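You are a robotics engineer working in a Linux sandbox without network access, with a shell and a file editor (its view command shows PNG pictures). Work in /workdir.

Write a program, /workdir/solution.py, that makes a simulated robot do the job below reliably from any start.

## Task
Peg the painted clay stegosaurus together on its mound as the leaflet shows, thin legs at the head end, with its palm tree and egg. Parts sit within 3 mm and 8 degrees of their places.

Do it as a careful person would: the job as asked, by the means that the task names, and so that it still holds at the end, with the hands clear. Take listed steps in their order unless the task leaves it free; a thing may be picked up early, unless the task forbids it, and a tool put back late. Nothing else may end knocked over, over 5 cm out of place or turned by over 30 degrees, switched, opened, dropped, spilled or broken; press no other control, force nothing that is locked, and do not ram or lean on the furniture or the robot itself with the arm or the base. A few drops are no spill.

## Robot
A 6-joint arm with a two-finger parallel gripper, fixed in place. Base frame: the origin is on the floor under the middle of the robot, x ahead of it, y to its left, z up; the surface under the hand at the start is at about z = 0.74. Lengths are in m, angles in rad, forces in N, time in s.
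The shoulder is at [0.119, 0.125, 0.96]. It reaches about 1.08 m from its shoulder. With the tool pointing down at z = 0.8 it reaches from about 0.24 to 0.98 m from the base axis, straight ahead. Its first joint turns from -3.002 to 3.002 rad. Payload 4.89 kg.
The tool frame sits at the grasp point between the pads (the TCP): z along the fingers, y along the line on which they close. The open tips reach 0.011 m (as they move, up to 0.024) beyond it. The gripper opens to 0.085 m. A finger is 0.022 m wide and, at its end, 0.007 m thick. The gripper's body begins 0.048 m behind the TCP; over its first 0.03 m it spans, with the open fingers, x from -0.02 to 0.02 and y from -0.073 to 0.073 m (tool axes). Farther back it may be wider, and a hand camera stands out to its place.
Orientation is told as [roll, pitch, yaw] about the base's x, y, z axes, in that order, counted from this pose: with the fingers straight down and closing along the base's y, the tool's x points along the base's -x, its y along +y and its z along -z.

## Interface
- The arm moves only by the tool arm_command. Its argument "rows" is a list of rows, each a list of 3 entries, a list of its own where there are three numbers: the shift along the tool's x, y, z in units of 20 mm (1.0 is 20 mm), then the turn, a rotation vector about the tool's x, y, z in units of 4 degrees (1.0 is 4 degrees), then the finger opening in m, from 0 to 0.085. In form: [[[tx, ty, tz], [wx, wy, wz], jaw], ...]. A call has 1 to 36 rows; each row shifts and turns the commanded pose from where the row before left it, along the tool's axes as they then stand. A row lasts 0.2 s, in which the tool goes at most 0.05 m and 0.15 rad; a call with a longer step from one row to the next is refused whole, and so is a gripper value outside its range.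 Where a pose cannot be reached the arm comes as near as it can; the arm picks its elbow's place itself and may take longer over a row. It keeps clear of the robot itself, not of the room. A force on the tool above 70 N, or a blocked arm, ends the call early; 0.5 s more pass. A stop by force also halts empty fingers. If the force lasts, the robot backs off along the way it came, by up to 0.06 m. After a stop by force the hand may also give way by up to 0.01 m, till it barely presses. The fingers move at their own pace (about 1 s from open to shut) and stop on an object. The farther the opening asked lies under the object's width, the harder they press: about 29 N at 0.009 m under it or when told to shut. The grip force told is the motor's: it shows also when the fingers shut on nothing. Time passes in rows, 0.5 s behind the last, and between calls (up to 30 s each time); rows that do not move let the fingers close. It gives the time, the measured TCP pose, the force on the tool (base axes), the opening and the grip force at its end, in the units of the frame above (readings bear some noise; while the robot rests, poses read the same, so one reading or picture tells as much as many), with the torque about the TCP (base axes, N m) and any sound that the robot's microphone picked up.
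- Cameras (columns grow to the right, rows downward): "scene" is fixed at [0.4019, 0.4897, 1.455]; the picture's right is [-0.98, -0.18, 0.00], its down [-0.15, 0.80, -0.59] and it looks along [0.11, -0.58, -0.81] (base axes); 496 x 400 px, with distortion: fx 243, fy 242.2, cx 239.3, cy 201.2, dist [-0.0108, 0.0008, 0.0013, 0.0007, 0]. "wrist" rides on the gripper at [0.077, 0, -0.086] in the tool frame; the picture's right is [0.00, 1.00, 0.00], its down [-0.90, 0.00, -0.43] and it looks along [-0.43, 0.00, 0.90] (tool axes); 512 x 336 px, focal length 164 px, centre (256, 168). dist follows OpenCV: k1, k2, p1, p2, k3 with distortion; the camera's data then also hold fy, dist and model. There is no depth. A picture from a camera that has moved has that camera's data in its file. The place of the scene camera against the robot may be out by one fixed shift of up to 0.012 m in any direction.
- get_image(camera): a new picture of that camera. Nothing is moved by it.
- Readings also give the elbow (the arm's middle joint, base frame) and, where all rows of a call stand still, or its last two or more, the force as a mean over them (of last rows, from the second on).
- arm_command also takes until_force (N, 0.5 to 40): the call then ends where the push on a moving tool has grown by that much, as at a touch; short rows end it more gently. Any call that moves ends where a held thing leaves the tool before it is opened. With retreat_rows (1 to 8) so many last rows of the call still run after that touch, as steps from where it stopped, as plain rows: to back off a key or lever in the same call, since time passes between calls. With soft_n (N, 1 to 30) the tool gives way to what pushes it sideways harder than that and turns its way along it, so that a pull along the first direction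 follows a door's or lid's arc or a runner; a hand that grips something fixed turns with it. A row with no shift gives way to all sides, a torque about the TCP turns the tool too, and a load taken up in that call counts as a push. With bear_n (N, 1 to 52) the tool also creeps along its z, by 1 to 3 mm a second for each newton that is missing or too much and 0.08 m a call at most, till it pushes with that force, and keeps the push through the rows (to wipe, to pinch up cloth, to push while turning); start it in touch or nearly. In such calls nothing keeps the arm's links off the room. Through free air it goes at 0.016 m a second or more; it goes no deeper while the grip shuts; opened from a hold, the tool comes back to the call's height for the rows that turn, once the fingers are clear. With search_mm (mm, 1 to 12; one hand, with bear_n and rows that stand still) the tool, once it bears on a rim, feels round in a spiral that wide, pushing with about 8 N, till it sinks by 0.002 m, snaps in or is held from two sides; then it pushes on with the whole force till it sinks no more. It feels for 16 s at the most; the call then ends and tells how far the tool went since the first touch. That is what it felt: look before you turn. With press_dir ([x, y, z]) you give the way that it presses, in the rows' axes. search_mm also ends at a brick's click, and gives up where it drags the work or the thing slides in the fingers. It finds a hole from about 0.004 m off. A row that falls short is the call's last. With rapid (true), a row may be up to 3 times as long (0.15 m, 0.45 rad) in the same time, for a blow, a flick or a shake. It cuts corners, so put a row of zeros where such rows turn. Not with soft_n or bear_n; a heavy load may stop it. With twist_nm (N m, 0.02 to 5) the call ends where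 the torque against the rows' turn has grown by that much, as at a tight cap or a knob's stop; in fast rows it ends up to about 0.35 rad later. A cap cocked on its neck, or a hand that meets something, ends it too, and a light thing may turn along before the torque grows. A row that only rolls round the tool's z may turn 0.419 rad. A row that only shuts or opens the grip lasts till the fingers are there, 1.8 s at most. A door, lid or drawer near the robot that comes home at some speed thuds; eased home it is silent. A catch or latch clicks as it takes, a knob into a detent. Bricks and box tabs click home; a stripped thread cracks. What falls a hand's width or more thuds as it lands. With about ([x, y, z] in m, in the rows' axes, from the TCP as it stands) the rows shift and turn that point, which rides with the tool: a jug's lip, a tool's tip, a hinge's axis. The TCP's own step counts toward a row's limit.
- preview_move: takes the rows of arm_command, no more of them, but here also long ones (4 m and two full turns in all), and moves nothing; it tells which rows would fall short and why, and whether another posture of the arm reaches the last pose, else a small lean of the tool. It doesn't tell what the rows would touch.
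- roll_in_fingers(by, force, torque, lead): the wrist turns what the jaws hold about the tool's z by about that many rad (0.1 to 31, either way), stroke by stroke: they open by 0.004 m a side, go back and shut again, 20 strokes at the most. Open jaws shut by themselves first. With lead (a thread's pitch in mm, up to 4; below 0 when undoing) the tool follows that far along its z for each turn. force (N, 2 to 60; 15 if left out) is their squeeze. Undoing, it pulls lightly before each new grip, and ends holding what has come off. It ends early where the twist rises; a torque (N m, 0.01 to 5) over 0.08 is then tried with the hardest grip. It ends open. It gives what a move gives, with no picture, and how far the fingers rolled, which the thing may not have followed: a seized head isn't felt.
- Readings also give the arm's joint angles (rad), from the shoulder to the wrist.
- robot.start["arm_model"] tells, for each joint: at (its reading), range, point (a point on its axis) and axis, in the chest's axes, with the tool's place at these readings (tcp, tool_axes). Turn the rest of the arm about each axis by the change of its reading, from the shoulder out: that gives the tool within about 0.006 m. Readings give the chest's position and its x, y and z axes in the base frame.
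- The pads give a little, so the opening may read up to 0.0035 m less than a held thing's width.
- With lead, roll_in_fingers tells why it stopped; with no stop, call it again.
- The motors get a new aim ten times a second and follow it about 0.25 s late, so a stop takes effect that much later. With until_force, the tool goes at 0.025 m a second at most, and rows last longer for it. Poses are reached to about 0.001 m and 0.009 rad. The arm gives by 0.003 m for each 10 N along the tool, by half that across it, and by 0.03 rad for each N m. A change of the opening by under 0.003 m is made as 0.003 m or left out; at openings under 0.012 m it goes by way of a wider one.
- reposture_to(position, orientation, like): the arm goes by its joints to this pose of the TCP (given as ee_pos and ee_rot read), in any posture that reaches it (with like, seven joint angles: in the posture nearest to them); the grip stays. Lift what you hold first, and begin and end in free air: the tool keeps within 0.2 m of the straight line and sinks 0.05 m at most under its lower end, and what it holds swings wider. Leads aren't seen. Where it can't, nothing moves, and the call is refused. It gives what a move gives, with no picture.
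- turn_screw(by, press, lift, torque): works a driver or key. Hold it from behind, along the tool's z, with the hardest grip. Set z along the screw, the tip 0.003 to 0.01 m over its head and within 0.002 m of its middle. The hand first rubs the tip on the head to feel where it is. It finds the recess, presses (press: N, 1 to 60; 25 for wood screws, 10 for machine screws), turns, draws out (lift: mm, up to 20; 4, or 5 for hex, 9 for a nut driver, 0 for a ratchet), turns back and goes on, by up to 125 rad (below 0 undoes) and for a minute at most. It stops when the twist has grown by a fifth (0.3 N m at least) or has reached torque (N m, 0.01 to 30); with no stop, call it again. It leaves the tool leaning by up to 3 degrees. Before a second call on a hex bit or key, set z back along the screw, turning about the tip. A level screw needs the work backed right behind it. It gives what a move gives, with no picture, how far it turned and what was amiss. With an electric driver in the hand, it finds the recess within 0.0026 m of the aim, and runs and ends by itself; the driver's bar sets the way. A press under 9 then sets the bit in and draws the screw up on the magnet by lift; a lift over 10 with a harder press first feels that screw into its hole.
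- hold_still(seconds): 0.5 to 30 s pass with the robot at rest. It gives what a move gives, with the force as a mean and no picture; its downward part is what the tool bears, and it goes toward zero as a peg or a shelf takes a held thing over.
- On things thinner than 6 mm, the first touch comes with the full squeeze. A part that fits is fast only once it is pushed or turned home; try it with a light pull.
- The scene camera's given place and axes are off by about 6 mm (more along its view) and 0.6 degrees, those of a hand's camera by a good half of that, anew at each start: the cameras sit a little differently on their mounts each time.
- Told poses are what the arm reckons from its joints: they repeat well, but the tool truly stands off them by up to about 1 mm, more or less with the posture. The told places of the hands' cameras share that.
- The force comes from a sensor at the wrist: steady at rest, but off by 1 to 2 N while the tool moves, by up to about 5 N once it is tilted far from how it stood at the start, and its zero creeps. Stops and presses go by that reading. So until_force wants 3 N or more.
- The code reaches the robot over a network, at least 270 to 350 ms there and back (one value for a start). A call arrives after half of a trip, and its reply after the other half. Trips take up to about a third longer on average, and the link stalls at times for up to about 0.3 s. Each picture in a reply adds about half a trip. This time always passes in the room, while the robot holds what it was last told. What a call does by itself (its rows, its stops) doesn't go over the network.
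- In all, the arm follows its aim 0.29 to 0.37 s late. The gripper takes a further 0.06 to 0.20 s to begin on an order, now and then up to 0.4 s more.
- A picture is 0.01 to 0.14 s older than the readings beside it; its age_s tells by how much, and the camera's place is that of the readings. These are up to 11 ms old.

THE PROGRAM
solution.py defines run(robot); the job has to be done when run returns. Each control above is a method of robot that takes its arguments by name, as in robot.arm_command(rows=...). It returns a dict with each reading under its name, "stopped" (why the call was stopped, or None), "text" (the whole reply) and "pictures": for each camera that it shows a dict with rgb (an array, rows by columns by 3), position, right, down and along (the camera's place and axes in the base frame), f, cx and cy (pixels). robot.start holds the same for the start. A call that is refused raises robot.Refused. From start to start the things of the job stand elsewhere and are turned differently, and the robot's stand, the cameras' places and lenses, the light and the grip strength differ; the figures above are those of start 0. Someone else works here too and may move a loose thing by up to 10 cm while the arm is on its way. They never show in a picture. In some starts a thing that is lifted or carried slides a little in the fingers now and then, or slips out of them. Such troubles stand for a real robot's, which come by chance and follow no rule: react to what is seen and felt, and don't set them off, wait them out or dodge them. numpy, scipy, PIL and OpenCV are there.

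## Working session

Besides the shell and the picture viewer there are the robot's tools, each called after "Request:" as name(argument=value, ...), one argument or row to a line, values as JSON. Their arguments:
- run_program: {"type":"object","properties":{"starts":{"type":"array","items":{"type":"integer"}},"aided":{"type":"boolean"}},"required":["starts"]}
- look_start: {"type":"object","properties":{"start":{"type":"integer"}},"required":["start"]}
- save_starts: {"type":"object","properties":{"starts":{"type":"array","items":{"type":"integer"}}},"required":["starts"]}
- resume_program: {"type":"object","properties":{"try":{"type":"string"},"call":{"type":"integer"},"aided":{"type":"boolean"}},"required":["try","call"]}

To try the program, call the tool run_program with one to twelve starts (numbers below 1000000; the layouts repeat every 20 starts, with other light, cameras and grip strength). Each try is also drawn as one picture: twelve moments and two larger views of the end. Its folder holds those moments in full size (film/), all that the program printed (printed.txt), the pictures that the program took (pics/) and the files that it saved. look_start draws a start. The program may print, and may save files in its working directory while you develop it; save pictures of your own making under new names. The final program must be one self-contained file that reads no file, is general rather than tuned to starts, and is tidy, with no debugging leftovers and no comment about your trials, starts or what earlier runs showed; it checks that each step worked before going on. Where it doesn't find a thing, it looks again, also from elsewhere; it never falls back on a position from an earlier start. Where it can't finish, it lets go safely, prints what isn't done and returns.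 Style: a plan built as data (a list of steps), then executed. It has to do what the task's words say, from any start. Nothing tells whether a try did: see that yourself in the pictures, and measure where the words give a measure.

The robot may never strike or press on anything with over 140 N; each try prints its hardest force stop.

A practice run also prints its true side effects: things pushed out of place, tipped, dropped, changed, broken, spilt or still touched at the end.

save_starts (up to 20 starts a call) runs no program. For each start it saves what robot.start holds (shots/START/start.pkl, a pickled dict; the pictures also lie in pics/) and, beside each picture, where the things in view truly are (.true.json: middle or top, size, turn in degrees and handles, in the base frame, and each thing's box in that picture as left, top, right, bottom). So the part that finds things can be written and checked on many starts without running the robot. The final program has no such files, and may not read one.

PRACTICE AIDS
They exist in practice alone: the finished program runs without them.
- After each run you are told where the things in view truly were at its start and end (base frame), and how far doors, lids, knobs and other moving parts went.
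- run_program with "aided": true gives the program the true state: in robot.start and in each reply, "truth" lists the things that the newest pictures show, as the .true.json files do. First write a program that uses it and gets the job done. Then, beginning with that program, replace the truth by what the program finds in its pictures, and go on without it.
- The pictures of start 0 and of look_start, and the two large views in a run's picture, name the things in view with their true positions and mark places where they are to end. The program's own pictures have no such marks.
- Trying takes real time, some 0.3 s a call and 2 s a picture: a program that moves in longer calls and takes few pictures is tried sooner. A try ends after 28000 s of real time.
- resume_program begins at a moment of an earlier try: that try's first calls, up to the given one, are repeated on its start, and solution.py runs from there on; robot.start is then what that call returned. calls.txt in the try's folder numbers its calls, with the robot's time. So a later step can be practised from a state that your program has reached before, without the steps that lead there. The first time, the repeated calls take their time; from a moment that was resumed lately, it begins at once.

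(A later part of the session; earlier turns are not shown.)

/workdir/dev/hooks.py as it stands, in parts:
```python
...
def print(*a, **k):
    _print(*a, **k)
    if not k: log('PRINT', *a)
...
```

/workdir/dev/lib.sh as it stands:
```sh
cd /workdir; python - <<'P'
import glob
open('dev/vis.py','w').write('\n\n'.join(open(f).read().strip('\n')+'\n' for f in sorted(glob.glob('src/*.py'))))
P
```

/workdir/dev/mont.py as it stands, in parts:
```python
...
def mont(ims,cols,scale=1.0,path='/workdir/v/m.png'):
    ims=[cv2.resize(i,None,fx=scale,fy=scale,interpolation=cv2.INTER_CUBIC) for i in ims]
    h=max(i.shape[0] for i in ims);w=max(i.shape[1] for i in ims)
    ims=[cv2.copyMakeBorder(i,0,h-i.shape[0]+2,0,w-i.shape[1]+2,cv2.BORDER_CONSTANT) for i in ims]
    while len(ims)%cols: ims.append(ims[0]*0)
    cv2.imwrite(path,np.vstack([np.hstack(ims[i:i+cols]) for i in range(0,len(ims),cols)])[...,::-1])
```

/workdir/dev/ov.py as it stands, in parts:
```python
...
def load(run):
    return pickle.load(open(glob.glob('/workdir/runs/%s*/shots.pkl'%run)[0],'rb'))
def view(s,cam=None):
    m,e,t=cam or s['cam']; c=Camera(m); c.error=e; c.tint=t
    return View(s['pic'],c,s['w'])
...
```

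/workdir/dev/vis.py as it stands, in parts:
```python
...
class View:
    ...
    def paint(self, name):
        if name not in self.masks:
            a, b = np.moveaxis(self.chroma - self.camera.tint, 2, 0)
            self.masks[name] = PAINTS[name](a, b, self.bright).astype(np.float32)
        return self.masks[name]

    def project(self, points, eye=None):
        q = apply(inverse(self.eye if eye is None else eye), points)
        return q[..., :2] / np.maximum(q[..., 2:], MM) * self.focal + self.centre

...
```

```bash
cd /workdir && cat src/h_job.py; cat dev/hooks.py; cat dev/build.sh
```

```text
# ---------------------------------------------------------------------------------------------
# The job
# ---------------------------------------------------------------------------------------------

OVERVIEWS = [(0.65, 0.1, 1.06), (0.72, 0.1, 1.12), (0.55, -0.2, 1.1), (0.55, 0.4, 1.1)]
CEILING = 1.1
TRAVEL_GAP = 12 * MM
FAST, CARRY, SLOW = 0.04, 0.03, 0.005
TOUCH, LEAD_IN = 3.0, 5.0
TRIES = 4

# Where to try next, in mm across the way in, when a peg meets the rim of its hole.
SEARCH = [(0, 0), (0, 0), (1.4, 0), (-1.4, 0), (0, 1.3), (0, -1.3), (2.8, 0), (-2.8, 0),
          (1.4, 1.3), (-1.4, 1.3), (1.4, -1.3), (-1.4, -1.3)]

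# A way to do a step: the tool's pose on the part, the part's turn on its seat, and its skew on entering.
Way = namedtuple("Way", "grasp spin skew")


class Unfinished(Exception):
    """The job cannot go on."""


class Retry(Exception):
    """This try at a step has failed."""


def at_height(T, z):
    return shifted(T, Z * (z - T[2, 3]))


def pick_opening(kind):
    return min(kind.width + 15 * MM, WIDE_OPEN)


def release_opening(kind):
    return max(kind.width + 8 * MM, 16 * MM)


def rise_over(thing, tool):
    """How far the tool has to rise for the finger tips to clear the thing."""
    tips = apply(tool, box_corners(finger_boxes(thing.kind.width)))[:, 2].min()
    return apply(thing.pose, thing.kind.points)[:, 2].max() - tips + TRAVEL_GAP


def crowding(gaps):
    """What it costs to have the hand this near to things and to the ground."""
    if gaps.min() < 0.5 * MM:
        return np.inf
    return np.maximum(np.array([5.5, 2.5]) - gaps / MM, 0) @ (0.7, 1.5)


def grasps(kind):
    """Poses of the tool on a part, each with a cost: upright and central ones are cheapest."""
    yaws = np.arange(0, 360, {0: 15, 8: 45}.get(kind.symmetry, 180)) * DEG
    pegs = [piece.points.mean(0) for piece in kind.pieces if piece.paint == "peg"]
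    for yaw, pitch, slide, higher in product(yaws, (0, -8, 8, -16, 16, -24, 24), (0, -3, 3), (0, 1.5)):
        grasp = (tool_pose(kind.grip_point + Z * higher * MM, yaw, pitch * DEG)
                 @ pose((slide * MM, 0, kind.overlap - tip_reach(kind.width))))
        peg_hidden = any((peg - kind.grip_point) @ grasp[:3, 0] < -0.02 for peg in pegs)
        yield abs(pitch) / 8 + abs(slide) / 3 + higher / 2 + 6 * peg_hidden, grasp


class Job:
    def __init__(self, robot):
        self.arm = Arm(robot)
        self.scene = None
        self.held = None

    # Moving about

    def travel(self, goal, opening=None, first=()):
        """Go up, across at the lowest clear height, and down; first are legs to begin with."""
        arm = self.arm
        start = first[-1][0] if first else arm.aim
        boxes = hand_boxes(arm.width)
        if opening is not None:
            arm.jaw = opening
            boxes = np.concatenate([boxes, finger_boxes(opening)])
        obstacles = self.scene.obstacles()
        length, angle = separation(start, goal)
        shares = np.linspace(0, 1, int(max(length / 0.01, angle / 0.12)) + 2)
        height = max(start[2, 3], goal[2, 3])
        for share in shares:
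            T = between(start, goal, [share])[0]
            while height < CEILING and obstacles.gaps(at_height(T, height), boxes, self.held).min() < TRAVEL_GAP:
                height += 5 * MM
        pace = CARRY if self.held else FAST
        legs = [(at_height(start, height), 0.02), (at_height(goal, height), pace), (goal, 0.015)]
        if not arm.follow(list(first) + legs):
            raise Retry("the arm was stopped on its way")

    def look(self):
        view = self.arm.look()
        if self.held:
            view.held = [Thing(self.held.kind, view.tool @ self.held.pose)]
        return view

    def look_at(self, point, yaw=0.0, pitch=0.0, distance=0.1):
        """A picture with the point before the open fingers, from farther off if the hand needs the room."""
        obstacles = self.scene.obstacles()
        tool = tool_pose(point, yaw, pitch) @ pose((-0.025, 0, -distance))
        while tool[2, 3] < CEILING and obstacles.gaps(tool, hand_boxes(WIDE_OPEN)).min() < TRAVEL_GAP + 5 * MM:
            tool = tool @ pose(-Z * 0.01)
        self.travel(tool, WIDE_OPEN)
        return self.look()

    # Looking things over

    def scan(self, height):
        """Pictures of the whole board, from this height over it."""
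        board = self.scene.board
        ends = np.linspace(-1, 1, 5) * (board.half_size[1] - 0.08)
        places = [apply(board.frame, (0.025, y, height)) for y in ends]
        if np.linalg.norm(places[-1] - self.arm.pose[:3, 3]) < np.linalg.norm(places[0] - self.arm.pose[:3, 3]):
            places.reverse()
        views = []
        for place in places:
            self.travel(tool_pose(place, heading(board.frame)), WIDE_OPEN)
            views.append(self.look())
        return views

    def find_board(self):
        self.arm.jaw = WIDE_OPEN
        for place in OVERVIEWS:
            self.arm.follow([(at_height(self.arm.aim, place[2]), FAST), (tool_pose(place), FAST)])
            view = self.look()
            board = find_board(view)
            if board:
                self.arm.camera.tint = wood_tint(view, board)
                return board
        raise Unfinished("the board was not found")

    def survey(self):
        """Find the board, the mound and the parts, and calibrate the camera on the mound."""
        scene = self.scene = Scene(self.find_board())
        views = []
        for height in (0.19, 0.16, 0.23):
            views += self.scan(height)
            sightings = [(find_mound(view, scene.floor + MOUND_HEIGHT), view) for view in views]
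            sightings = [(T, view) for T, view in sightings if T is not None]
            if sightings:
                break
        else:
            raise Unfinished("the mound was not found")
        T, _ = min(sightings, key=lambda item: np.linalg.norm(item[0][:3, 3] - item[1].eye[:3, 3]))
        mound = scene.placed["mound"] = Thing(MOUND, T)
        self.add_parts(views)
        least = 0.05 if not scene.missing() else 0.15
        across = heading(scene.board.frame)
        close = [self.look_at(mound.pose[:3, 3], across + yaw * DEG, pitch * DEG, least + more)
                 for yaw, pitch, more in [(90, 0, 0), (90, -20, 0.06), (0, -25, 0.04), (0, 0, 0),
                                          (-90, -20, 0.06), (-90, 0, 0)]]
        T, misfit = calibrate(self.arm.camera, close + views, mound.pose)
        if misfit > 0.5:
            raise Unfinished("the camera could not be calibrated")
        mound.pose = mound.home = T
        scene.board.frame[2, 3] = T[2, 3] - MOUND_HEIGHT
        scene.loose, scene.racks = [], []
        self.add_parts(views + close)

    def add_parts(self, views):
        scene = self.scene
        for kind, wanted in scene.missing():
            for part in scene.find(kind, views, wanted):
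                scene.loose.append(part)
                if kind.stand:
                    scene.racks.append(Thing(RACK, flat_pose(*part.pose[:2, 3], scene.floor,
                                                             heading(scene.board.frame))))

    def seek(self, kind, near=None):
        """Look for a part that is not where it was: around that place first, then all over."""
        scene = self.scene

        def lacking():
            return kind in dict(scene.missing())

        if near is not None:
            self.add_parts([self.look_at(near + side * Y, distance=0.16) for side in (-0.04, 0.04)])
        for height in (0.19, 0.16):
            if lacking():
                self.add_parts(self.scan(height))
        if lacking():
            raise Unfinished(f"a {kind.name} was not found")

    # One step

    def entry(self, step, way, left):
        """The part's pose on its way in, with this much left to go."""
        seat = self.scene.seat(step)
        skew = way.skew * ramp(left, step.depth - 7 * MM, step.depth - 2 * MM)
        return seat @ pose(-step.way * left) @ turn(Z * skew, step.tip) @ turn(Z * way.spin)

    def choose_skew(self, step):
        """The least skew with which a part passes its neighbours on a level way in."""
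        if not step.level:
            return 0.0
        points = self.scene.obstacles(but=[self.scene.placed[step.host]]).things

        def gap(skew):
            poses = [self.entry(step, Way(None, 0.0, skew), left) for left in np.linspace(0, step.hover, 10)]
            return min(min(step.kind.gap(apply(inverse(T), points)) for T in poses), 3 * MM)

        return max(np.array([0, 3, -3, 6, -6, 8, -8]) * DEG, key=gap)

    def choose_way(self, step, part):
        """The cheapest grasp that leaves the hand room both where the part is and where it goes."""
        kind, scene = step.kind, self.scene
        obstacles, seat = scene.obstacles(but=[part], host=scene.placed[step.host]), scene.seat(step)
        turned = heading(part.pose) - heading(seat)
        if kind.symmetry:
            spins = np.arange(kind.symmetry) * 2 * np.pi / kind.symmetry
        else:
            spins = turned + np.arange(4) * np.pi / 2
        options = []
        for (cost, grasp), spin in product(grasps(kind), spins):
            there, here = seat @ turn(Z * spin) @ grasp, part.pose @ grasp
            yaws = np.array([yaw_and_lean(here)[0], yaw_and_lean(there)[0]])
            if abs(yaws).max() < MAX_YAW:
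                cost += 3 * abs(yaws[0] - yaws[1]) + 0.3 * abs(yaws[1]) + 0.01 * yaws[1]
                cost += 0.8 * abs(np.sin(2 * (yaws[1] - heading(seat))))
                options.append((cost, grasp, spin, here, there))
        best = (np.inf, None)
        for cost, grasp, spin, here, there in sorted(options, key=lambda option: option[0]):
            if cost > best[0]:
                break
            total = cost + crowding(obstacles.gaps(there, hand_boxes(release_opening(kind))))
            if total < best[0]:
                total += crowding(obstacles.gaps(here, hand_boxes(pick_opening(kind))))
            if total < best[0]:
                best = (total, Way(grasp, spin, 0.0))
        if best[1] is None:
            raise Unfinished(f"there is no room for the hand at the {step.name}")
        return best[1]._replace(skew=self.choose_skew(step))

    def remeasure(self, part, view):
        """Measure a loose part anew; if it is no longer there, look for it and start the try again."""
        if self.scene.measure(part, [view], 0.7, REACHES[1:]).support < 0.5:
            self.scene.loose.remove(part)
            self.arm.follow([(shifted(self.arm.aim, Z * rise_over(part, self.arm.pose)), 0.015)])
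            self.seek(part.kind, part.middle)
            raise Retry(f"the {part.kind.name} had moved")
        part.views.append(view)
        part.pose = self.scene.measure(part, part.views, 1, REACHES[1:]).pose

    def pick(self, part, way):
        """Take the part; gives the first leg of the way up."""
        arm, kind = self.arm, part.kind
        rise = Z * rise_over(part, part.pose @ way.grasp)
        self.travel(shifted(part.pose @ way.grasp, rise), pick_opening(kind))
        self.remeasure(part, self.look())
        target = part.pose @ way.grasp
        if not arm.feel([shifted(target, rise - Z * 5 * MM), target], TOUCH + 1):
            arm.follow([(shifted(arm.aim, rise), 0.015)])
            raise Retry(f"the fingers met something beside the {kind.name}")
        self.remeasure(part, self.look())
        closing = arm.pose[:3, 1]
        aside = (part.pose @ way.grasp - arm.pose)[:3, 3] @ closing * closing
        if np.linalg.norm(aside) > 0.6 * GRID:
            arm.follow([(shifted(arm.aim, np.round(aside / GRID) * GRID), SLOW)])
        arm.grip(kind.width - 10 * MM)
        if not self.grips(kind):
            arm.grip(pick_opening(kind))
            arm.follow([(shifted(arm.aim, rise), 0.015)])
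            raise Retry(f"the fingers missed the {kind.name}")
        in_hand = inverse(arm.pose) @ part.pose
        in_hand[1, 3] -= apply(in_hand, kind.grip_point)[1]
        self.scene.loose.remove(part)
        self.held = Thing(kind, in_hand)
        return shifted(arm.aim, Z * (kind.sunk + 4 * MM)), SLOW

    def grips(self, kind):
        return abs(self.arm.width - kind.width) < 3.5 * MM

    def check_hold(self):
        if not self.grips(self.held.kind):
            kind, place = self.held.kind, self.arm.pose[:3, 3]
            self.held = None
            self.seek(kind, np.r_[place[:2], self.scene.floor + MOUND_HEIGHT])
            raise Retry(f"the {kind.name} slipped out")

    def sight(self, step):
        """Measure the part in the hand and its host, in one picture."""
        held, host = self.held, self.scene.placed[step.host]
        view = self.arm.look()
        held.pose = fit_held(held, view)
        view.held = [Thing(held.kind, view.tool @ held.pose)]
        result = fit(host.kind, host.home, [view], PLAY[host.kind], frame=host.home,
                     others=self.scene.parts(but=[host]))
        if result.support > 0.4:
            host.pose = result.pose

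    def push_in(self, step, way, offset):
        """One go at the hole, from the hovering pose; True once the part is home."""
        arm, host = self.arm, self.scene.placed[step.host]
        inward = host.pose[:3, :3] @ step.way
        first = Z if step.level else unit(np.cross(arm.pose[:3, 1], inward))
        shift = (offset[0] * first + offset[1] * np.cross(inward, first)) * MM
        tip, nudge = apply(self.held.pose, step.tip), np.zeros(6)

        def tool(left):
            return shifted(self.entry(step, way, left), shift) @ inverse(self.held.pose)

        def left_to_go():
            return (apply(tool(0), tip) - apply(arm.pose, tip)) @ inward

        def advance(lefts, force, pace=4 * MM):
            return arm.feel([nudged(tool(left), nudge) for left in lefts], force, pace)

        def resisted():
            return (free - arm.force) @ inward

        going = True
        for left in step.depth + np.array((4.4, 3.3, 2.2) if step.level else (6.5, 4.3, 2.2)) * MM:
            going = going and advance([left], TOUCH)
            correction = whole_steps(arm.pose, tool(left), tip, inward)
            nudge += correction
            nudge[:3] += inward * np.round((left_to_go() - left) / GRID) * GRID * going
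            if not correction.any():
                break
        free, bite, straight = arm.force, step.depth - 4.5 * MM, step.depth - 7 * MM
        bearable = 2.0 if step.level else np.inf if step.press else 1.0
        if going:
            advance([step.depth + MM, step.depth - 2 * MM, bite], LEAD_IN, 3 * MM)
        felt = False
        if left_to_go() < bite + 2 * MM and resisted() < bearable:
            advance([max(straight, 2 * MM), 2 * MM], LEAD_IN)
            if not step.press:
                felt = resisted() < bearable
            elif left_to_go() < 4.5 * MM:
                for beyond in (1.5, 3, 4.5):
                    felt = felt or not advance([-beyond * MM], LEAD_IN, 2 * MM) or resisted() > 1.8
        if felt and left_to_go() < min(4.5 * MM, step.depth - 4 * MM):
            return True
        lefts = [left for left in (straight, step.depth - 2 * MM) if left > left_to_go()] + [step.hover]
        arm.follow([(nudged(tool(left), nudge), SLOW) for left in lefts])
        return False

    def place(self, step, way, lift):
        arm = self.arm
        try:
            self.travel(self.entry(step, way, step.hover) @ inverse(self.held.pose), first=[lift])
        except Retry:
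            arm.follow([], rest=4)
            self.check_hold()
            raise Unfinished("the arm was stopped")
        for offset in SEARCH:
            self.check_hold()
            self.sight(step)
            if self.push_in(step, way, offset):
                break
        else:
            raise Unfinished(f"the {step.name} would not go in")
        part = Thing(step.kind, self.scene.placed[step.host].home @ step.seat @ step.sag @ turn(Z * way.spin))
        self.scene.placed[step.name], self.held = part, None
        arm.grip(release_opening(step.kind))
        arm.follow([(shifted(arm.aim, Z * rise_over(part, arm.pose)), 0.012)])
        if not self.sits(step, [self.look()]):
            del self.scene.placed[step.name]
            self.seek(step.kind, part.middle)
            raise Retry(f"the {step.name} did not stay")

    def sits(self, step, views):
        """Whether the pictures show the part on its seat."""
        part = self.scene.placed[step.name]
        spread = (1.5, 1.5, 0.5, 2, 2, 2 if part.kind.symmetry else 0.01)
        result = fit(part.kind, part.pose, views, spread, frame=part.pose, others=self.scene.parts(but=[part]))
        seat = self.scene.seat(step)
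        if (result.support < 0.4 or np.linalg.norm((result.pose - seat)[:3, 3]) > 3 * MM
                or angle_between(result.pose[:3, 2], seat[:3, 2]) > 8 * DEG):
            return False
        return True

    def carry_out(self, step):
        scene = self.scene
        for _ in range(TRIES):
            try:
                if not any(part.kind is step.kind for part in scene.loose):
                    self.seek(step.kind)
                part = min((part for part in scene.loose if part.kind is step.kind),
                           key=lambda part: np.linalg.norm(part.middle - scene.seat(step)[:3, 3]))
                way = self.choose_way(step, part)
                self.place(step, way, self.pick(part, way))
                return
            except Retry as trouble:
                print(f"{step.name}: {trouble}; trying again")
        raise Unfinished(f"the {step.name} could not be put in place")

    def withdraw(self):
        self.arm.follow([(at_height(self.arm.aim, max(self.arm.pose[2, 3], 1.0)), 0.02)])


def run(robot):
    job = Job(robot)
    try:
        job.survey()
        for step in PLAN:
            job.carry_out(step)
    except Unfinished as trouble:
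        print(f"Stopped: {trouble}.")
    job.withdraw()
    undone = [step.name for step in PLAN if not job.scene or step.name not in job.scene.placed]
    print("Not done: " + ", ".join(undone) if undone else "The stegosaurus is complete.")


# ======================= dev hooks (never in the final program) =======================
import pickle, time, sys, traceback
np.set_printoptions(precision=2, suppress=True, linewidth=220)
LOG = open('log.txt', 'w'); SHOTS = []; ST = {'job': None, 'step': ''}
def log(*a):
    print(*a, file=LOG); LOG.flush()
_print = print
def print(*a, **k):
    _print(*a, **k)
    if not k: log('PRINT', *a)
def ps(T):
    return '%s rv%s' % (np.round(T[:3, 3] * 1e3, 1), np.round(rotvec(T) / DEG, 1))
def now():
    return '%6.1f' % ST['job'].arm.reading['time']
_fit = fit
def fit(kind, guess, views, spread, *a, **k):
    r = _fit(kind, guess, views, spread, *a, **k)
    who = [f.name for f in traceback.extract_stack()[-4:-1]]
    if 'find' not in who or r.support > .4:
        c = kind.grip_point
        log('   fit', who[-2:], kind.name, 'hand' if k.get('in_hand') else '', 'v', [v.n for v in views], 'sup %.2f n %d err %.2f' % r[1:],
            'd', np.round((apply(r.pose, c) - apply(guess, c)) * 1e3, 2), np.round(rotvec(r.pose @ inverse(guess)) / DEG, 1), 'at', np.round(apply(r.pose, kind.middle) * 1e3, 1), 'hd %.1f' % (heading(r.pose) / DEG))
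    return r
_look = Arm.look
def look(self):
    got = self.robot.get_image(camera='wrist'); pic = got['pictures']['wrist']
    v = View(pic, self.camera, self.width); v.n = len(SHOTS); j = ST['job']
    sc = j.scene
    SHOTS.append(dict(pic=pic, w=self.width, ee=self.pose, step=ST['step'], who=[f.name for f in traceback.extract_stack()[-4:-1]], truth=got.get('truth'), time=self.reading['time'],
        held=j.held and (j.held.kind.name, j.held.pose.copy()), cam=(self.camera.mount, self.camera.error, self.camera.tint),
        scene=sc and dict(board=(sc.board.frame.copy(), sc.board.half_size), loose=[(t.kind.name, t.pose.copy()) for t in sc.loose], placed={n: (t.kind.name, t.pose.copy()) for n, t in sc.placed.items()})))
    tr = ''
    if got.get('truth') and ST['step']:
        key = ST['kind'].name.split()[-1]; p = self.pose[:3, 3]
        c = [t for t in got['truth'] if key in t['name']]
        if c:
            t = min(c, key=lambda t: np.linalg.norm(np.array(t['centre']) - p)); tr = 'TRUTH %s %s yaw %s tilt %s' % (t['name'], t['centre'], t['yaw'], t['tilt'])
    log(now(), 'look', v.n, tr)
    return v
Arm.look = look
_follow = Arm.follow
def follow(self, legs, rest=1, **o):
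    ok = _follow(self, legs, rest, **o); who = [f.name for f in traceback.extract_stack()[-3:-1]]
    y, l = yaw_and_lean(self.pose)
    log(now(), '/'.join(who), np.round(self.pose[:3, 3] * 1e3, 1), 'yaw %.0f' % (y / DEG), 'lean', np.round(l[:2] / DEG, 1), 'e', np.round((self.pose - (legs[-1][0] if legs else self.aim))[:3, 3] * 1e3, 1), 'F', self.force, 'w %.1f' % (self.width * 1e3),
        '' if ok else 'STOP ' + str(self.reading['stopped'])[:40 if ST.setdefault('n', []).append(1) or len(ST['n']) > 1 else 400], self.reading.get('sound') or self.reading.get('sounds') or '')
    return ok
Arm.follow = follow
_carry = Job.carry_out
def carry_out(self, step):
    ST['step'] = step.name; ST['kind'] = step.kind; log('=====', step.name, 'cpu %.1f' % time.process_time())
    if step.name == STOP_AT: raise Unfinished('dev stop')
    try:
        _carry(self, step)
    except Unfinished as e:
        if self.held or step.host == 'mound' and step.depth > .009 or step.level: raise
        print('SKIPPED', step.name, e)
Job.carry_out = carry_out
_init = Job.__init__
def init(self, robot):
    ST['job'] = self; _init(self, robot)
Job.__init__ = init
_cal = calibrate
def calibrate(camera, views, mound):
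    T, e = _cal(camera, views, mound)
    log('calibrated', None if T is None else ps(T), e, ps(camera.error), 'tint', camera.tint); return T, e
_way = Job.choose_way
def choose_way(self, step, part):
    w = _way(self, step, part); log('   way', ps(w.grasp @ DOWN), 'spin %.0f skew %.0f' % (w.spin / DEG, w.skew / DEG)); return w
Job.choose_way = choose_way
_ws = whole_steps
def whole_steps(tool, goal, point, inward):
    n = _ws(tool, goal, point, inward); log('   tip miss', np.round((apply(goal, point) - apply(tool, point)) * 1e3, 2), 'steps', np.round(n[:3] / GRID), np.round(n[3:] / NOTCH)); return n
Job.whole_steps = None
def truth_of(thing, T):
    tr = SHOTS[-1]['truth']
    if not tr: return ''
    key = thing.kind.name.split()[-1]; m = apply(T, thing.kind.middle)
    c = [t for t in tr if key in t['name']]
    if not c: return ''
    t = min(c, key=lambda t: np.linalg.norm(np.array(t['centre']) - m))
    return '%s true-believed %s yaw %s (%.1f) tilt %s (%.1f)' % (key, np.round((np.array(t['centre']) - m) * 1e3, 1), t['yaw'], heading(T) / DEG, t['tilt'], angle_between(T[:3, 2], Z) / DEG)
_sight = Job.sight
def sight(self, step):
    _sight(self, step); h = self.held; host = self.scene.placed[step.host]; tool = self.arm.pose
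    log('   SIGHT', truth_of(h, tool @ h.pose), '| as gripped', truth_of(h, tool @ h.home).split('believed')[-1].split('yaw')[0], '|', truth_of(host, host.pose))
Job.sight = sight
_run = run
def run(robot):
    try:
        _run(robot)
    except Exception:
        log(traceback.format_exc()); _print(traceback.format_exc())
    finally:
        log('cpu %.1f' % time.process_time())
        pickle.dump(SHOTS, open('shots.pkl', 'wb'))
# usage: build.sh final | build.sh dev [stop step name]
cd /workdir; bash dev/lib.sh; cp dev/vis.py solution.py
if [ "$1" = dev ]; then cat dev/hooks.py >> solution.py; echo "STOP_AT = '$2'" >> solution.py; fi
python -m py_compile solution.py && wc -l solution.py
```

```bash
cd /workdir/dev && cat lg.sh ov.py ed.py st.py t3.py; ls ../runs | tail -40; grep -n "STOP" ../runs/012_start12/log.txt | cut -c1-260 | head -30
```

```text
# lg.sh RUN_startS from to
grep -v -e "'find'" -e fitted /workdir/runs/$1*/log.txt | sed 's/  */ /g; s/stopped in row/row/; s/the force on the tool/force/' | awk "/===== $2/,/===== $3/" | cut -c1-${4:-190}
import pickle,sys,glob
from vis import *
import vis
from mont import mont
np.set_printoptions(precision=2,suppress=True,linewidth=200)
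KINDS={k.name:k for k in CONTENTS+[MOUND]}
def load(run):
    return pickle.load(open(glob.glob('/workdir/runs/%s*/shots.pkl'%run)[0],'rb'))
def view(s,cam=None):
    m,e,t=cam or s['cam']; c=Camera(m); c.error=e; c.tint=t
    return View(s['pic'],c,s['w'])
def scene(s):
    d=s['scene']; sc=Scene(Area(*d['board'])); sc.loose=[Thing(KINDS[k],T) for k,T in d['loose']]
    sc.placed={n:Thing(KINDS[k],T) for n,(k,T) in d['placed'].items()}; return sc
def draw(v,things,centre,half=40,k=6,gain=1.0,floor=-9,others=()):
    c=np.round(v.project(np.array(centre))).astype(int); o=np.clip(c-half,0,v.size-2*half)
    im=cv2.resize(np.clip(v.rgb[o[1]:o[1]+2*half,o[0]:o[0]+2*half]*gain,0,255).astype(np.uint8),None,fx=k,fy=k,interpolation=cv2.INTER_CUBIC)
    for t in things:
        for paint,spots,uv,n in outline(v,t.kind,t.pose,floor,[x for x in list(things)+list(others) if x is not t]):
            off,w,b=v.edges(uv,n,paint,1.2)
            for p,q,ww in zip(uv,uv+off[:,None]*n,w):
                cv2.circle(im,tuple(int(x) for x in np.round((p-o+.5)*k-.5)),1,(255,0,255),-1)
                if ww>.15: cv2.circle(im,tuple(int(x) for x in np.round((q-o+.5)*k-.5)),1,(0,255,255),-1)
    return im
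def sub(f,a,b):
    f='/workdir/'+f; s=open(f).read(); assert a in s,(f,a); open(f,'w').write(s.replace(a,b))
def cut(f,a,b,new):
    f='/workdir/'+f; s=open(f).read(); i=s.index(a); j=s.index(b,i) if b else len(s); open(f,'w').write(s[:i]+new+s[j:])
import sys,glob,re
for f in sorted(glob.glob('/workdir/runs/%s*/log.txt'%sys.argv[1])):
    t=open(f).read(); out=[]
    for part in t.split('===== ')[1:]:
        name=part.split(' cpu')[0]; n=part.count('SIGHT'); sl=[]
        for m in re.finditer(r'SIGHT.*?\[(.*?)\].*?tilt (\d+).*as gripped\s*\[(.*?)\]',part):
            e=[float(x) for x in m.group(1).split()]; g=[float(x) for x in m.group(3).split()]
            if abs(g[2])>1.5 or abs(e[2])>1.5: sl.append('z%.1f>%.1f'%(g[2],e[2]))
        if n!=1 or sl: out.append('%s:%d %s'%(name,n,','.join(sl[:2])))
    sup=[(float(m.group(2)),m.group(1)) for m in re.finditer(r"'sits'\] (.*?)  v.*?sup ([\d.]+)",t)]
    rem=[(float(m.group(2)),m.group(1)) for m in re.finditer(r"'measure'\] (.*?)  v \[\d+\] sup ([\d.]+)",t)]
    cal=re.search(r'calibrated .*?\] ([\d.]+) ',t)
    print(f.split('/')[-2],'|'.join(out),'| sits',sorted(sup)[:2],'rem',sorted(rem)[:2])
from ov import *
def show(run,idx,half=45,k=6,cols=3,gain=1.):
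    S=load(run); ims=[]
    for i in idx:
        s=S[i]; v=view(s); sc=scene(s); st=[p for p in PLAN if p.name==s['step']][0]
        if s['held']:
            t=Thing(KINDS[s['held'][0]],v.tool@s['held'][1]); th=[t,sc.placed[st.host]]; fl=-9; c=apply(t.pose,(st.tip+t.kind.middle)/2)
        elif st.name in sc.placed:
            t=sc.placed[st.name]; th=[t,sc.placed[st.host]]; fl=-9; c=t.middle
        else:
            t=min(sc.loose,key=lambda t:np.linalg.norm(t.middle-v.tool[:3,3])); th=[t]; fl=sc.floor+.015*bool(t.kind.stand); c=t.middle
        im=draw(v,th,c,half=half,k=k,floor=fl,gain=gain,others=[p for p in sc.parts() if p not in th]); cv2.putText(im,'%d %s'%(i,s['step']),(4,16),0,.55,(255,255,255),1); ims.append(im)
    mont(ims,cols,1,'/workdir/v/a.png')
if __name__=='__main__':
    a=sys.argv; show(a[1],eval(a[2]),*[eval(x) for x in a[3:]])
002_start5
003_start0
004_start0
005_start0
006_start0
007_start0
008_start0
009_start0
010_start1
010_start22
011_start2
011_start3
011_start4
011_start5
011_start6
011_start7
011_start8
011_start9
012_start10
012_start11
012_start12
012_start13
012_start14
012_start15
012_start16
012_start17
012_start18
012_start19
012_start21
012_start41
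589: 552.8 advance/feel [692.4 198.2 798.6] yaw -15 lean [ -0.2 -21.8] e [-1.1  3.9 -0.6] F [ 1.5  0.4 -0.9] w 18.9 STOP stopped in row 4: the force on the tool passed its limit at 70 N (the readings are from after the stop); the commanded pose is now the meas
```

```bash
cd /workdir/dev && bash lg.sh 012_start12 "egg" "palm trunk" 230; cat ../runs/012_start12/printed.txt | tail -5; ls ../runs/012_start12; sed -n 589p ../runs/012_start12/log.txt
```

```text
===== egg cpu 23.8
 way [-5.3 1.4 35.1] rv[ -2.1 -15.9 -14.9] spin -90 skew 0
 526.0 pick/travel [ 722.2 -180.4 820.6] yaw -15 lean [ 0.1 -15.6] e [-0.1 2.7 -3.9] F [ 1. 1.4 -0.2] w 34.7 
 526.0 look 68 TRUTH blue clay egg [0.728, -0.185, 0.772] yaw -90.0 tilt 0
 fit ['remeasure', 'measure'] egg v [68] sup 1.00 n 33 err 0.07 d [-0.23 -0.09 -0.06] [ 0. -0. -0.] at [ 727.3 -184.6 772.6] hd 0.0
 fit ['remeasure', 'measure'] egg v [1, 2, 3, 68] sup 0.94 n 99 err 0.19 d [ 0.01 -0.14 -0.24] [ 0. -0. 0.] at [ 727.6 -184.7 772.4] hd 0.0
 530.0 pick/feel [ 722.6 -180.5 790.9] yaw -15 lean [ -0. -15.7] e [ 0.3 2.8 -2.7] F [1.5 1.7 2.1] w 34.7 
 530.0 look 69 TRUTH blue clay egg [0.728, -0.185, 0.772] yaw -90.0 tilt 0
 fit ['remeasure', 'measure'] egg v [69] sup 0.88 n 40 err 0.35 d [-0.3 -0. -0.1] [-0. 0. 0.] at [ 727.3 -184.7 772.3] hd 0.0
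 fit ['remeasure', 'measure'] egg v [1, 2, 3, 68, 69] sup 0.92 n 137 err 0.23 d [ 0.08 -0.09 -0.24] [-0. -0. 0.] at [ 727.6 -184.8 772.2] hd 0.0
 532.1 carry_out/pick [ 721.3 -182.9 791.1] yaw -15 lean [ 0.1 -15.7] e [ 0.1 3.6 -2.5] F [2.9 1.9 1.5] w 34.7 
 533.9 pick/grip [ 720.7 -182.9 792.1] yaw -15 lean [ 0.1 -15.8] e [-0.5 3.6 -1.5] F [0.1 2.1 3.5] w 18.9 
 542.0 place/travel [693.9 200.2 816.9] yaw -15 lean [ 0.1 -15.7] e [-0.1 3.3 -2.9] F [ 1.7 1.4 -0.9] w 18.9 
 542.0 look 70 TRUTH blue clay egg [0.701, 0.198, 0.797] yaw -90.0 tilt 0
 fit ['sight', 'sight'] mound v [70] sup 0.97 n 29 err 0.14 d [-0.24 -0.07 0. ] [0. 0. 0.] at [737.1 120.1 761.9] hd 90.0
 SIGHT egg true-believed [ 0.8 -0.3 0.7] yaw -90.0 (0.4) tilt 0 (6.8) | as gripped [ 0.2 -0.4 0. ] | mound true-believed [ 0.9 -0.1 0.1] yaw -90.0 (90.0) tilt 0 (0.0)
 545.0 advance/feel [691.8 200.9 809.7] yaw -15 lean [ 0.3 -22.5] e [-0.6 3.3 -2.3] F [0.9 1. 0.1] w 18.9 
 tip miss [ 0.65 -3.36 2.35] steps [ 1. -3. -0.] [ 0. 1. -1.]
 546.4 advance/feel [693.2 197.6 809.8] yaw -15 lean [ 0.3 -22. ] e [-0.3 3.3 -2.2] F [ 0.7 0.8 -0.2] w 18.9 
 tip miss [-0.46 -0.05 0.13] steps [-1. -0. 0.] [ 0. -1. 0.]
 547.9 advance/feel [691.9 198. 807.6] yaw -15 lean [ 0.3 -22.5] e [-0.5 3.7 -2.3] F [ 1.6 0.5 -0.9] w 18.9 
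 tip miss [ 0.55 -0.37 0.15] steps [ 1. -0. -0.] [-1. 1. 0.]
 549.7 advance/feel [692.9 197.6 800.5] yaw -15 lean [ -0.2 -22. ] e [-0.6 3.3 -2.7] F [1.9 0.7 0.4] w 18.9 
 551.1 advance/feel [693. 197.6 800.6] yaw -15 lean [ -0.2 -22. ] e [-0.5 3.3 -2.1] F [1.9 0.8 0.3] w 18.9 
 552.8 advance/feel [692.4 198.2 798.6] yaw -15 lean [ -0.2 -21.8] e [-1.1 3.9 -0.6] F [ 1.5 0.4 -0.9] w 18.9 STOP row 4: force passed its limit at 70 N (the readings are from after the stop); the commanded pose is now the measure
 554.7 place/grip [692.4 198.2 798.4] yaw -15 lean [ -0.2 -21.9] e [ 0. 0. -0.2] F [ 1.8 0.3 -0.8] w 27.6 
 556.7 carry_out/place [692.3 198. 830.7] yaw -15 lean [ -0.2 -21.9] e [-0.1 -0.2 -0.5] F [ 2.1 0.6 -0.5] w 27.6 
 556.7 look 71 TRUTH blue clay egg [0.703, 0.195, 0.778] yaw -90.0 tilt 0
 fit ['place', 'sits'] egg v [71] sup 1.00 n 48 err 0.07 d [ 0.67 -0.44 -0.28] [-0.5 -1.3 -0. ] at [702. 194.7 778.5] hd -0.0
===== palm trunk cpu 27.0
The stegosaurus is complete.
calls.txt
film
film.png
log.txt
pics
printed.txt
shots.pkl
solution.py
 552.8 advance/feel [692.4 198.2 798.6] yaw -15 lean [ -0.2 -21.8] e [-1.1  3.9 -0.6] F [ 1.5  0.4 -0.9] w 18.9 STOP stopped in row 4: the force on the tool passed its limit at 70 N (the readings are from after the stop); the commanded pose is now the measured one 
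```

```bash
cd /workdir/dev && bash lg.sh 012_start16 "tail" "zzz" 230 | tail -32;  python st.py 012
```

```text
 fit ['remeasure', 'measure'] tail v [37] sup 1.00 n 163 err 0.22 d [-0.27 0.33 -0.1 ] [ 0. -0. -0.] at [677.6 363.4 766.2] hd 89.9
 fit ['remeasure', 'measure'] tail v [5, 4, 9, 36, 37] sup 1.00 n 651 err 0.22 d [-0.12 0.16 -0.15] [ 0. -0. 0.] at [677.8 363.2 766.2] hd 89.9
 262.5 carry_out/pick [677.6 369.8 777.6] yaw -90 lean [ 0.2 -0. ] e [ 0.8 -0.1 -1.8] F [0.8 0.3 0. ] w 41.6 
 264.8 pick/grip [677.7 369.9 777.7] yaw -90 lean [ 0.2 -0. ] e [ 0.9 0. -1.7] F [ 0.6 0.5 -0.1] w 25.6 
 271.9 place/travel [742.2 -4.5 833.4] yaw -85 lean [ 0.2 -0.3] e [-0.3 -0.1 -1.7] F [ 0.7 0. -0.1] w 25.6 
 271.9 look 38 TRUTH green dinosaur tail [0.743, -0.012, 0.82] yaw -85.0 tilt 0
 fit ['sight', 'sight'] body v [38] sup 0.58 n 135 err 0.89 d [ 0.71 -0.75 0.09] [-0.2 0.1 -0.6] at [738.8 119.3 835.9] hd 89.4
 SIGHT tail true-believed [ 0.6 -0.9 -1.8] yaw -85.0 (95.0) tilt 0 (0.0) | as gripped [ 0.2 -0.8 -1.9] | body true-believed [ 0.2 -0.3 -1.9] yaw -90.0 (89.4) tilt 0 (0.3)
 273.9 advance/feel [743.2 -4.4 834.1] yaw -85 lean [-0.1 -0.6] e [ 0.3 -0. -1.5] F [ 0.4 0.4 -0.6] w 25.6 
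 tip miss [-0.57 0.03 1.59] steps [-0. 0. 1.] [1. 0. 1.]
 275.3 advance/feel [742.5 -3.7 834.8] yaw -85 lean [ 0.2 -0.3] e [-0.4 -0.4 -1.9] F [0.6 0.3 0.1] w 25.6 
 tip miss [0.51 0.38 0.61] steps [0. 0. 1.] [-1. 0. -1.]
 276.8 advance/feel [743. -2.1 836.2] yaw -85 lean [ 0. -0.6] e [ 0.1 0.1 -1.6] F [ 0.5 0.1 -0.7] w 25.6 
 tip miss [-0.28 -0.08 -0.56] steps [ 0. -0. -1.] [1. 0. 1.]
 279.2 advance/feel [740.7 3.8 835. ] yaw -87 lean [ 0.1 -0. ] e [ 0.2 -0.5 -1.6] F [ 0.6 0.1 -0.8] w 25.6 
 281.8 advance/feel [737.8 13.2 834.6] yaw -90 lean [ 0.1 -0. ] e [-0.3 -0.7 -2. ] F [ 0.3 0.1 -0.3] w 25.6 
 283.6 advance/feel [738. 16.4 834.9] yaw -90 lean [ 0.1 -0. ] e [-0.1 -1. -1.7] F [ 0.4 0.5 -0.2] w 25.6 
 285.1 advance/feel [738. 18.4 835. ] yaw -91 lean [0.2 0. ] e [-0.2 -0.5 -1.6] F [ 1.1 -1.2 -0.3] w 25.6 
 286.5 advance/feel [737.8 19.4 834.9] yaw -91 lean [0.2 0. ] e [-0.4 -1. -1.7] F [ 0.7 -2.3 0.2] w 25.6 
 287.9 place/grip [738.6 20.1 834.8] yaw -91 lean [0.2 0. ] e [ 0.4 -0.3 -1.8] F [ 0.5 0. -0.1] w 33.9 
 290.1 carry_out/place [737.8 20.5 872. ] yaw -91 lean [0.2 0. ] e [-0.4 0.1 -1.2] F [ 0.6 0.4 -0.2] w 33.9 
 290.1 look 39 TRUTH green dinosaur tail [0.738, 0.011, 0.82] yaw -90.0 tilt 2
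 fit ['place', 'sits'] tail v [39] sup 1.00 n 109 err 0.07 d [-0.22 1.44 -0.2 ] [ 0.1 0.8 -0.9] at [737.8 11.4 821. ] hd 89.1
 296.0 look_at/travel [762.8 -30.7 979.9] yaw -1 lean [0.1 0.1] e [-0.3 -0.7 -1.3] F [0.6 0.7 0.1] w 85.1 
 296.0 look 40 TRUTH green dinosaur tail [0.738, 0.011, 0.82] yaw -90.0 tilt 2
 298.3 look_at/travel [763.3 50. 980. ] yaw -1 lean [0. 0.1] e [ 0.2 -0. -1.2] F [ 0.4 -0.1 0. ] w 85.1 
 298.3 look 41 TRUTH green dinosaur tail [0.738, 0.011, 0.82] yaw -90.0 tilt 2
PRINT tail: the tail did not stay; trying again
PRINT Stopped: there is no room for the hand at the tail.
 301.6 run/withdraw [763.1 50.2 998.8] yaw -1 lean [0. 0.1] e [-0. 0.2 -1.2] F [ 0.7 0.3 -0.5] w 85.1 
PRINT Not done: tail, front yellow plate, front orange plate, red plate, hind orange plate, hind yellow plate, inner tail spike, outer tail spike, egg, palm trunk, palm crown
cpu 20.7
012_start10 hind left leg:1 z1.9>1.8|inner tail spike:1 z2.0>1.8 | sits [(0.71, 'tail spike'), (0.87, 'thin leg')] rem [(0.0, 'head'), (0.71, 'tail spike')]
012_start11 body:2 |front yellow plate:1 z-0.1>1.8|hind orange plate:2 |inner tail spike:1 z-1.0>1.7|outer tail spike:1 z-1.1>2.5 | sits [(0.86, 'red plate'), (0.88, 'thin leg')] rem [(0.72, 'yellow plate'), (0.73, 'yellow plate')]
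012_start12 outer tail spike:1 z0.0>1.6 | sits [(0.74, 'red plate'), (0.8, 'orange plate')] rem [(0.65, 'yellow plate'), (0.72, 'tail spike')]
012_start13 tail:1 z-1.6>-1.5|outer tail spike:0  | sits [(0.45, 'tail spike'), (0.68, 'orange plate')] rem [(0.0, 'head'), (0.7, 'yellow plate')]
012_start14 body:1 z-1.9>-1.9|hind orange plate:2  | sits [(0.87, 'thin leg'), (0.89, 'palm trunk')] rem [(0.76, 'yellow plate'), (0.83, 'body')]
012_start15 body:1 z-1.7>-1.8|hind yellow plate:1 z-1.9>-1.1|inner tail spike:1 z-2.0>-2.0 | sits [(0.89, 'thin leg'), (0.89, 'thin leg')] rem [(0.63, 'tail spike'), (0.65, 'tail spike')]
012_start16 body:1 z-2.2>-2.2|tail:1 z-1.9>-1.8 | sits [(0.89, 'thin leg'), (0.91, 'thin leg')] rem [(0.86, 'body'), (0.89, 'thin leg')]
012_start17  | sits [(0.88, 'thin leg'), (0.9, 'palm trunk')] rem [(0.75, 'yellow plate'), (0.78, 'tail spike')]
012_start18 red plate:1 z-2.1>-1.9 | sits [(0.87, 'palm trunk'), (0.88, 'red plate')] rem [(0.7, 'tail spike'), (0.7, 'yellow plate')]
012_start19 head:2  | sits [(0.89, 'thin leg'), (0.89, 'thin leg')] rem [(0.81, 'body'), (0.89, 'thin leg')]
012_start21  | sits [(0.86, 'palm trunk'), (0.87, 'thin leg')] rem [(0.53, 'tail spike'), (0.64, 'tail spike')]
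012_start41 front right leg:1 z-1.6>-1.5|body:1 z-1.6>-1.6|red plate:1 z-1.9>-1.8|inner tail spike:1 z-1.8>-1.8|outer tail spike:2 z-1.6>-1.5|palm crown:2  | sits [(0.76, 'egg'), (0.86, 'palm trunk')] rem [(0.0, 'tail'), (0.52, 'tail spike')]
```

```bash
cd /workdir/dev && grep -n "tail spike" ../runs/012_start13/log.txt | sed 's/  */ /g' | cut -c1-200 | head -40; cat t2.py mont.py lib.sh
```

```text
94: fit ['find', 'measure'] tail spike v [2, 3, 6] sup 0.70 n 101 err 0.70 d [-0.98 -0.34 -0. ] [0. 0. 0.] at [578.4 -4.7 775.6] hd 0.0
95: fit ['find', 'measure'] tail spike v [1, 2, 3] sup 0.46 n 85 err 1.22 d [-0.29 -2.26 -0.01] [-0. -0. -0.] at [ 643.6 -185.1 775.6] hd -0.0
505:===== inner tail spike cpu 22.4
508: 459.2 look 63 TRUTH cream tail spike [0.578, -0.005, 0.774] yaw -90.0 tilt 0
509: fit ['remeasure', 'measure'] tail spike v [63] sup 1.00 n 31 err 0.06 d [-0.71 0.05 -0.03] [-0. -0. 0.] at [577.7 -4.6 775.6] hd 0.0
510: fit ['remeasure', 'measure'] tail spike v [2, 3, 6, 63] sup 0.76 n 132 err 0.64 d [-0.46 -0.14 -0.35] [ 0. 0. -0.] at [578. -4.8 775.2] hd -0.0
512: 463.5 look 64 TRUTH cream tail spike [0.578, -0.005, 0.774] yaw -90.0 tilt 0
513: fit ['remeasure', 'measure'] tail spike v [64] sup 0.89 n 45 err 0.36 d [-0.27 -0.02 -0.04] [-0. -0. -0.] at [577.7 -4.9 775.2] hd -0.0
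514: fit ['remeasure', 'measure'] tail spike v [2, 3, 6, 63, 64] sup 0.78 n 176 err 0.57 d [-0.2 -0.12 -0.28] [-0. -0. -0.] at [577.8 -4.9 775. ] hd -0.0
517: 470.3 look 65 TRUTH cream tail spike [0.738, -0.003, 0.861] yaw -90.0 tilt 2
518: fit ['fit_held', 'fitted'] tail spike hand v [65] sup 0.91 n 23 err 0.32 d [0.16 0.2 0.04] [-1.4 -0. 0.1] at [-0.5 0.2 18.1] hd 90.0
519: fit ['fit_held', 'fitted'] tail spike hand v [65] sup 0.90 n 21 err 0.35 d [-0.19 0.39 1.08] [-0.4 -1.2 0. ] at [-0.9 0.4 19.1] hd 90.0
520: fit ['fit_held', 'fitted'] tail spike hand v [65] sup 0.81 n 23 err 0.50 d [-0.15 0.52 1.29] [-0.4 -1.7 0. ] at [-0.8 0.5 19.3] hd 90.0
521: fit ['fit_held', 'fitted'] tail spike hand v [65] sup 0.86 n 23 err 0.43 d [-0.16 0.52 1.32] [-0.3 -1.8 0. ] at [-0.8 0.5 19.4] hd 90.0
522: fit ['fit_held', 'fitted'] tail spike hand v [65] sup 0.86 n 23 err 0.33 d [0.03 0.25 0.25] [-1.7 0.2 -0. ] at [-0.6 0.3 18.3] hd 90.0
531: 480.3 look 66 TRUTH cream tail spike [0.736, -0.001, 0.832] yaw -90.0 tilt 6
532: fit ['place', 'sits'] tail spike v [66] sup 0.45 n 29 err 1.27 d [-1.88 0.38 -0. ] [ 0.9 -2.5 -0.1] at [736.3 -1. 832.5] hd -0.1
533:===== outer tail spike cpu 23.6
535: 485.6 look 67 TRUTH cream tail spike [0.643, -0.185, 0.774] yaw -90.0 tilt 0
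537: 488.2 look 68 TRUTH cream tail spike [0.736, -0.001, 0.832] yaw -90.0 tilt 6
539: 490.8 look 69 TRUTH cream tail spike [0.736, -0.001, 0.832] yaw -90.0 tilt 6
541: 493.7 look 70 TRUTH cream tail spike [0.736, -0.001, 0.832] yaw -90.0 tilt 6
543: 496.4 look 71 TRUTH cream tail spike [0.736, -0.001, 0.832] yaw -90.0 tilt 6
545: 498.9 look 72 TRUTH cream tail spike [0.736, -0.001, 0.832] yaw -90.0 tilt 6
547: 501.5 look 73 TRUTH cream tail spike [0.736, -0.001, 0.832] yaw -90.0 tilt 6
549: 504.6 look 74 TRUTH cream tail spike [0.736, -0.001, 0.832] yaw -90.0 tilt 6
551: 507.7 look 75 TRUTH cream tail spike [0.736, -0.001, 0.832] yaw -90.0 tilt 6
553: 510.3 look 76 TRUTH cream tail spike [0.643, -0.185, 0.774] yaw -90.0 tilt 0
554:PRINT SKIPPED outer tail spike a tail spike was not found
647:PRINT Not done: outer tail spike
import pickle,time,sys
from vis import *
import vis
np.set_printoptions(precision=4,suppress=True,linewidth=200)
A=pickle.load(open('/workdir/runs/003_start0/shots.pkl','rb'))
mount,err=pickle.load(open('cam0.pkl','rb')); cam=Camera(mount)
V=[View(s['pic'],cam,.085) for s in A]
b=find_board(V[0]); cam.tint=wood_tint(V[0],b)
sc=Scene(b); views=[V[i] for i in (0,9,12,18,20)]
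_f=vis.fit
def f(kind,*a,**k):
    r=_f(kind,*a,**k); print('    ',kind.name,apply(r.pose,kind.middle),'%.0f'%(heading(r.pose)/DEG),np.round(r[1:],2)); return r
vis.fit=f
for kind,n in sc.missing():
    t=time.time(); r=sc.find(kind,views,n); sc.loose+=r; print(kind.name,n,[p.middle for p in r],'%.2f s'%(time.time()-t))
import sys,pickle,cv2,numpy as np
def mont(ims,cols,scale=1.0,path='/workdir/v/m.png'):
    ims=[cv2.resize(i,None,fx=scale,fy=scale,interpolation=cv2.INTER_CUBIC) for i in ims]
    h=max(i.shape[0] for i in ims);w=max(i.shape[1] for i in ims)
    ims=[cv2.copyMakeBorder(i,0,h-i.shape[0]+2,0,w-i.shape[1]+2,cv2.BORDER_CONSTANT) for i in ims]
    while len(ims)%cols: ims.append(ims[0]*0)
    cv2.imwrite(path,np.vstack([np.hstack(ims[i:i+cols]) for i in range(0,len(ims),cols)])[...,::-1])
cd /workdir; python - <<'P'
import glob
open('dev/vis.py','w').write('\n\n'.join(open(f).read().strip('\n')+'\n' for f in sorted(glob.glob('src/*.py'))))
P
```

```bash
cd /workdir/dev && cat > t12.py <<'E'
from ov import *
S=load('012_start13'); ims=[]
for i,p in [(1,(.643,-.185,.775)),(2,(.643,-.185,.775)),(67,(.643,-.185,.775)),(76,(.643,-.185,.775)),(64,(.578,-.005,.775)),(66,(.737,-.001,.83))]:
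    s=S[i]; v=view(s,S[66]['cam']); c=np.round(v.project(np.array(p))).astype(int); h=25; o=np.clip(c-h,0,v.size-2*h)
    a=v.rgb[o[1]:o[1]+2*h,o[0]:o[0]+2*h].astype(np.uint8); m=(v.paint('cream')[o[1]:o[1]+2*h,o[0]:o[0]+2*h]*255).astype(np.uint8)
    ims.append(np.vstack([a,np.dstack([m]*3)]))
    print(i,v.rgb[c[1]-1:c[1]+2,c[0]].round().tolist(), v.camera.tint)
mont(ims,6,4,'/workdir/v/a.png')
E
python t12.py; bash lg.sh 012_start13 "inner tail" "outer tail" 220 | tail -16
```

```text
1 [[215.0, 193.0, 154.0], [245.0, 232.0, 203.0], [255.0, 255.0, 242.0]] [0.02 0.05]
2 [[253.0, 236.0, 193.0], [255.0, 255.0, 219.0], [255.0, 255.0, 233.0]] [0.02 0.05]
67 [[202.0, 186.0, 149.0], [255.0, 255.0, 233.0], [255.0, 255.0, 236.0]] [0.02 0.05]
76 [[221.0, 205.0, 165.0], [255.0, 255.0, 225.0], [255.0, 255.0, 237.0]] [0.02 0.05]
64 [[255.0, 242.0, 203.0], [255.0, 240.0, 200.0], [252.0, 232.0, 194.0]] [0.02 0.05]
66 [[254.0, 253.0, 239.0], [255.0, 255.0, 248.0], [255.0, 255.0, 249.0]] [0.02 0.05]
 fit ['remeasure', 'measure'] tail spike v [64] sup 0.89 n 45 err 0.36 d [-0.27 -0.02 -0.04] [-0. -0. -0.] at [577.7 -4.9 775.2] hd -0.0
 fit ['remeasure', 'measure'] tail spike v [2, 3, 6, 63, 64] sup 0.78 n 176 err 0.57 d [-0.2 -0.12 -0.28] [-0. -0. -0.] at [577.8 -4.9 775. ] hd -0.0
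 465.8 pick/grip [577.9 -4.3 793. ] yaw -90 lean [0. 0.] e [-0.1 0.5 -1.5] F [ 0.8 -0.1 -0.1] w 12.1 
 470.3 place/travel [738.1 -2.1 879.5] yaw -90 lean [-0.1 2.1] e [-0. 0.6 -2.1] F [ 0.4 0.3 -0.7] w 12.1 
 470.3 look 65 TRUTH cream tail spike [0.738, -0.003, 0.861] yaw -90.0 tilt 2
 fit ['sight', 'sight'] tail v [65] sup 1.00 n 84 err 0.05 d [-0.44 1.5 -0.08] [ 0.1 0. -0.7] at [737.6 11.8 820.5] hd 89.4
 SIGHT spike true-believed [-0.3 -1.1 -0.4] yaw -90.0 (-0.1) tilt 2 (2.4) | as gripped [-0.1 -0.9 -0.4] | tail true-believed [-0.6 -0.8 -0.5] yaw -90.0 (89.4) tilt 2 (2.4)
 472.6 advance/feel [737.5 -1.3 871.9] yaw -91 lean [-1.5 2.6] e [-0.2 -0.1 -2.1] F [-0.2 -0.2 -0.6] w 12.1 
 tip miss [ 0.24 -0.05 2.11] steps [0. 0. 0.] [0. 0. 0.]
 474.8 advance/feel [737.6 -1.3 863.2] yaw -91 lean [-1.4 2.6] e [-0.1 -0.5 -2. ] F [ 0.2 0.7 -0.2] w 12.1 
 476.8 advance/feel [737.4 -0.3 852.9] yaw -91 lean [-1.5 2.6] e [-0.3 0.1 -1.8] F [ 0.3 0. -0.6] w 12.1 
 478.2 place/grip [737.4 -0.3 852.9] yaw -91 lean [-1.5 2.6] e [-0.3 0.1 -1.8] F [ 0.2 -0.1 -0.7] w 20.4 
 480.3 carry_out/place [737.3 -0.9 891.1] yaw -91 lean [-1.4 2.6] e [-0.4 -0.5 -1.8] F [-0.2 -0.1 -1.1] w 20.4 
 480.3 look 66 TRUTH cream tail spike [0.736, -0.001, 0.832] yaw -90.0 tilt 6
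 fit ['place', 'sits'] tail spike v [66] sup 0.45 n 29 err 1.27 d [-1.88 0.38 -0. ] [ 0.9 -2.5 -0.1] at [736.3 -1. 832.5] hd -0.1
===== outer tail spike cpu 23.6
```

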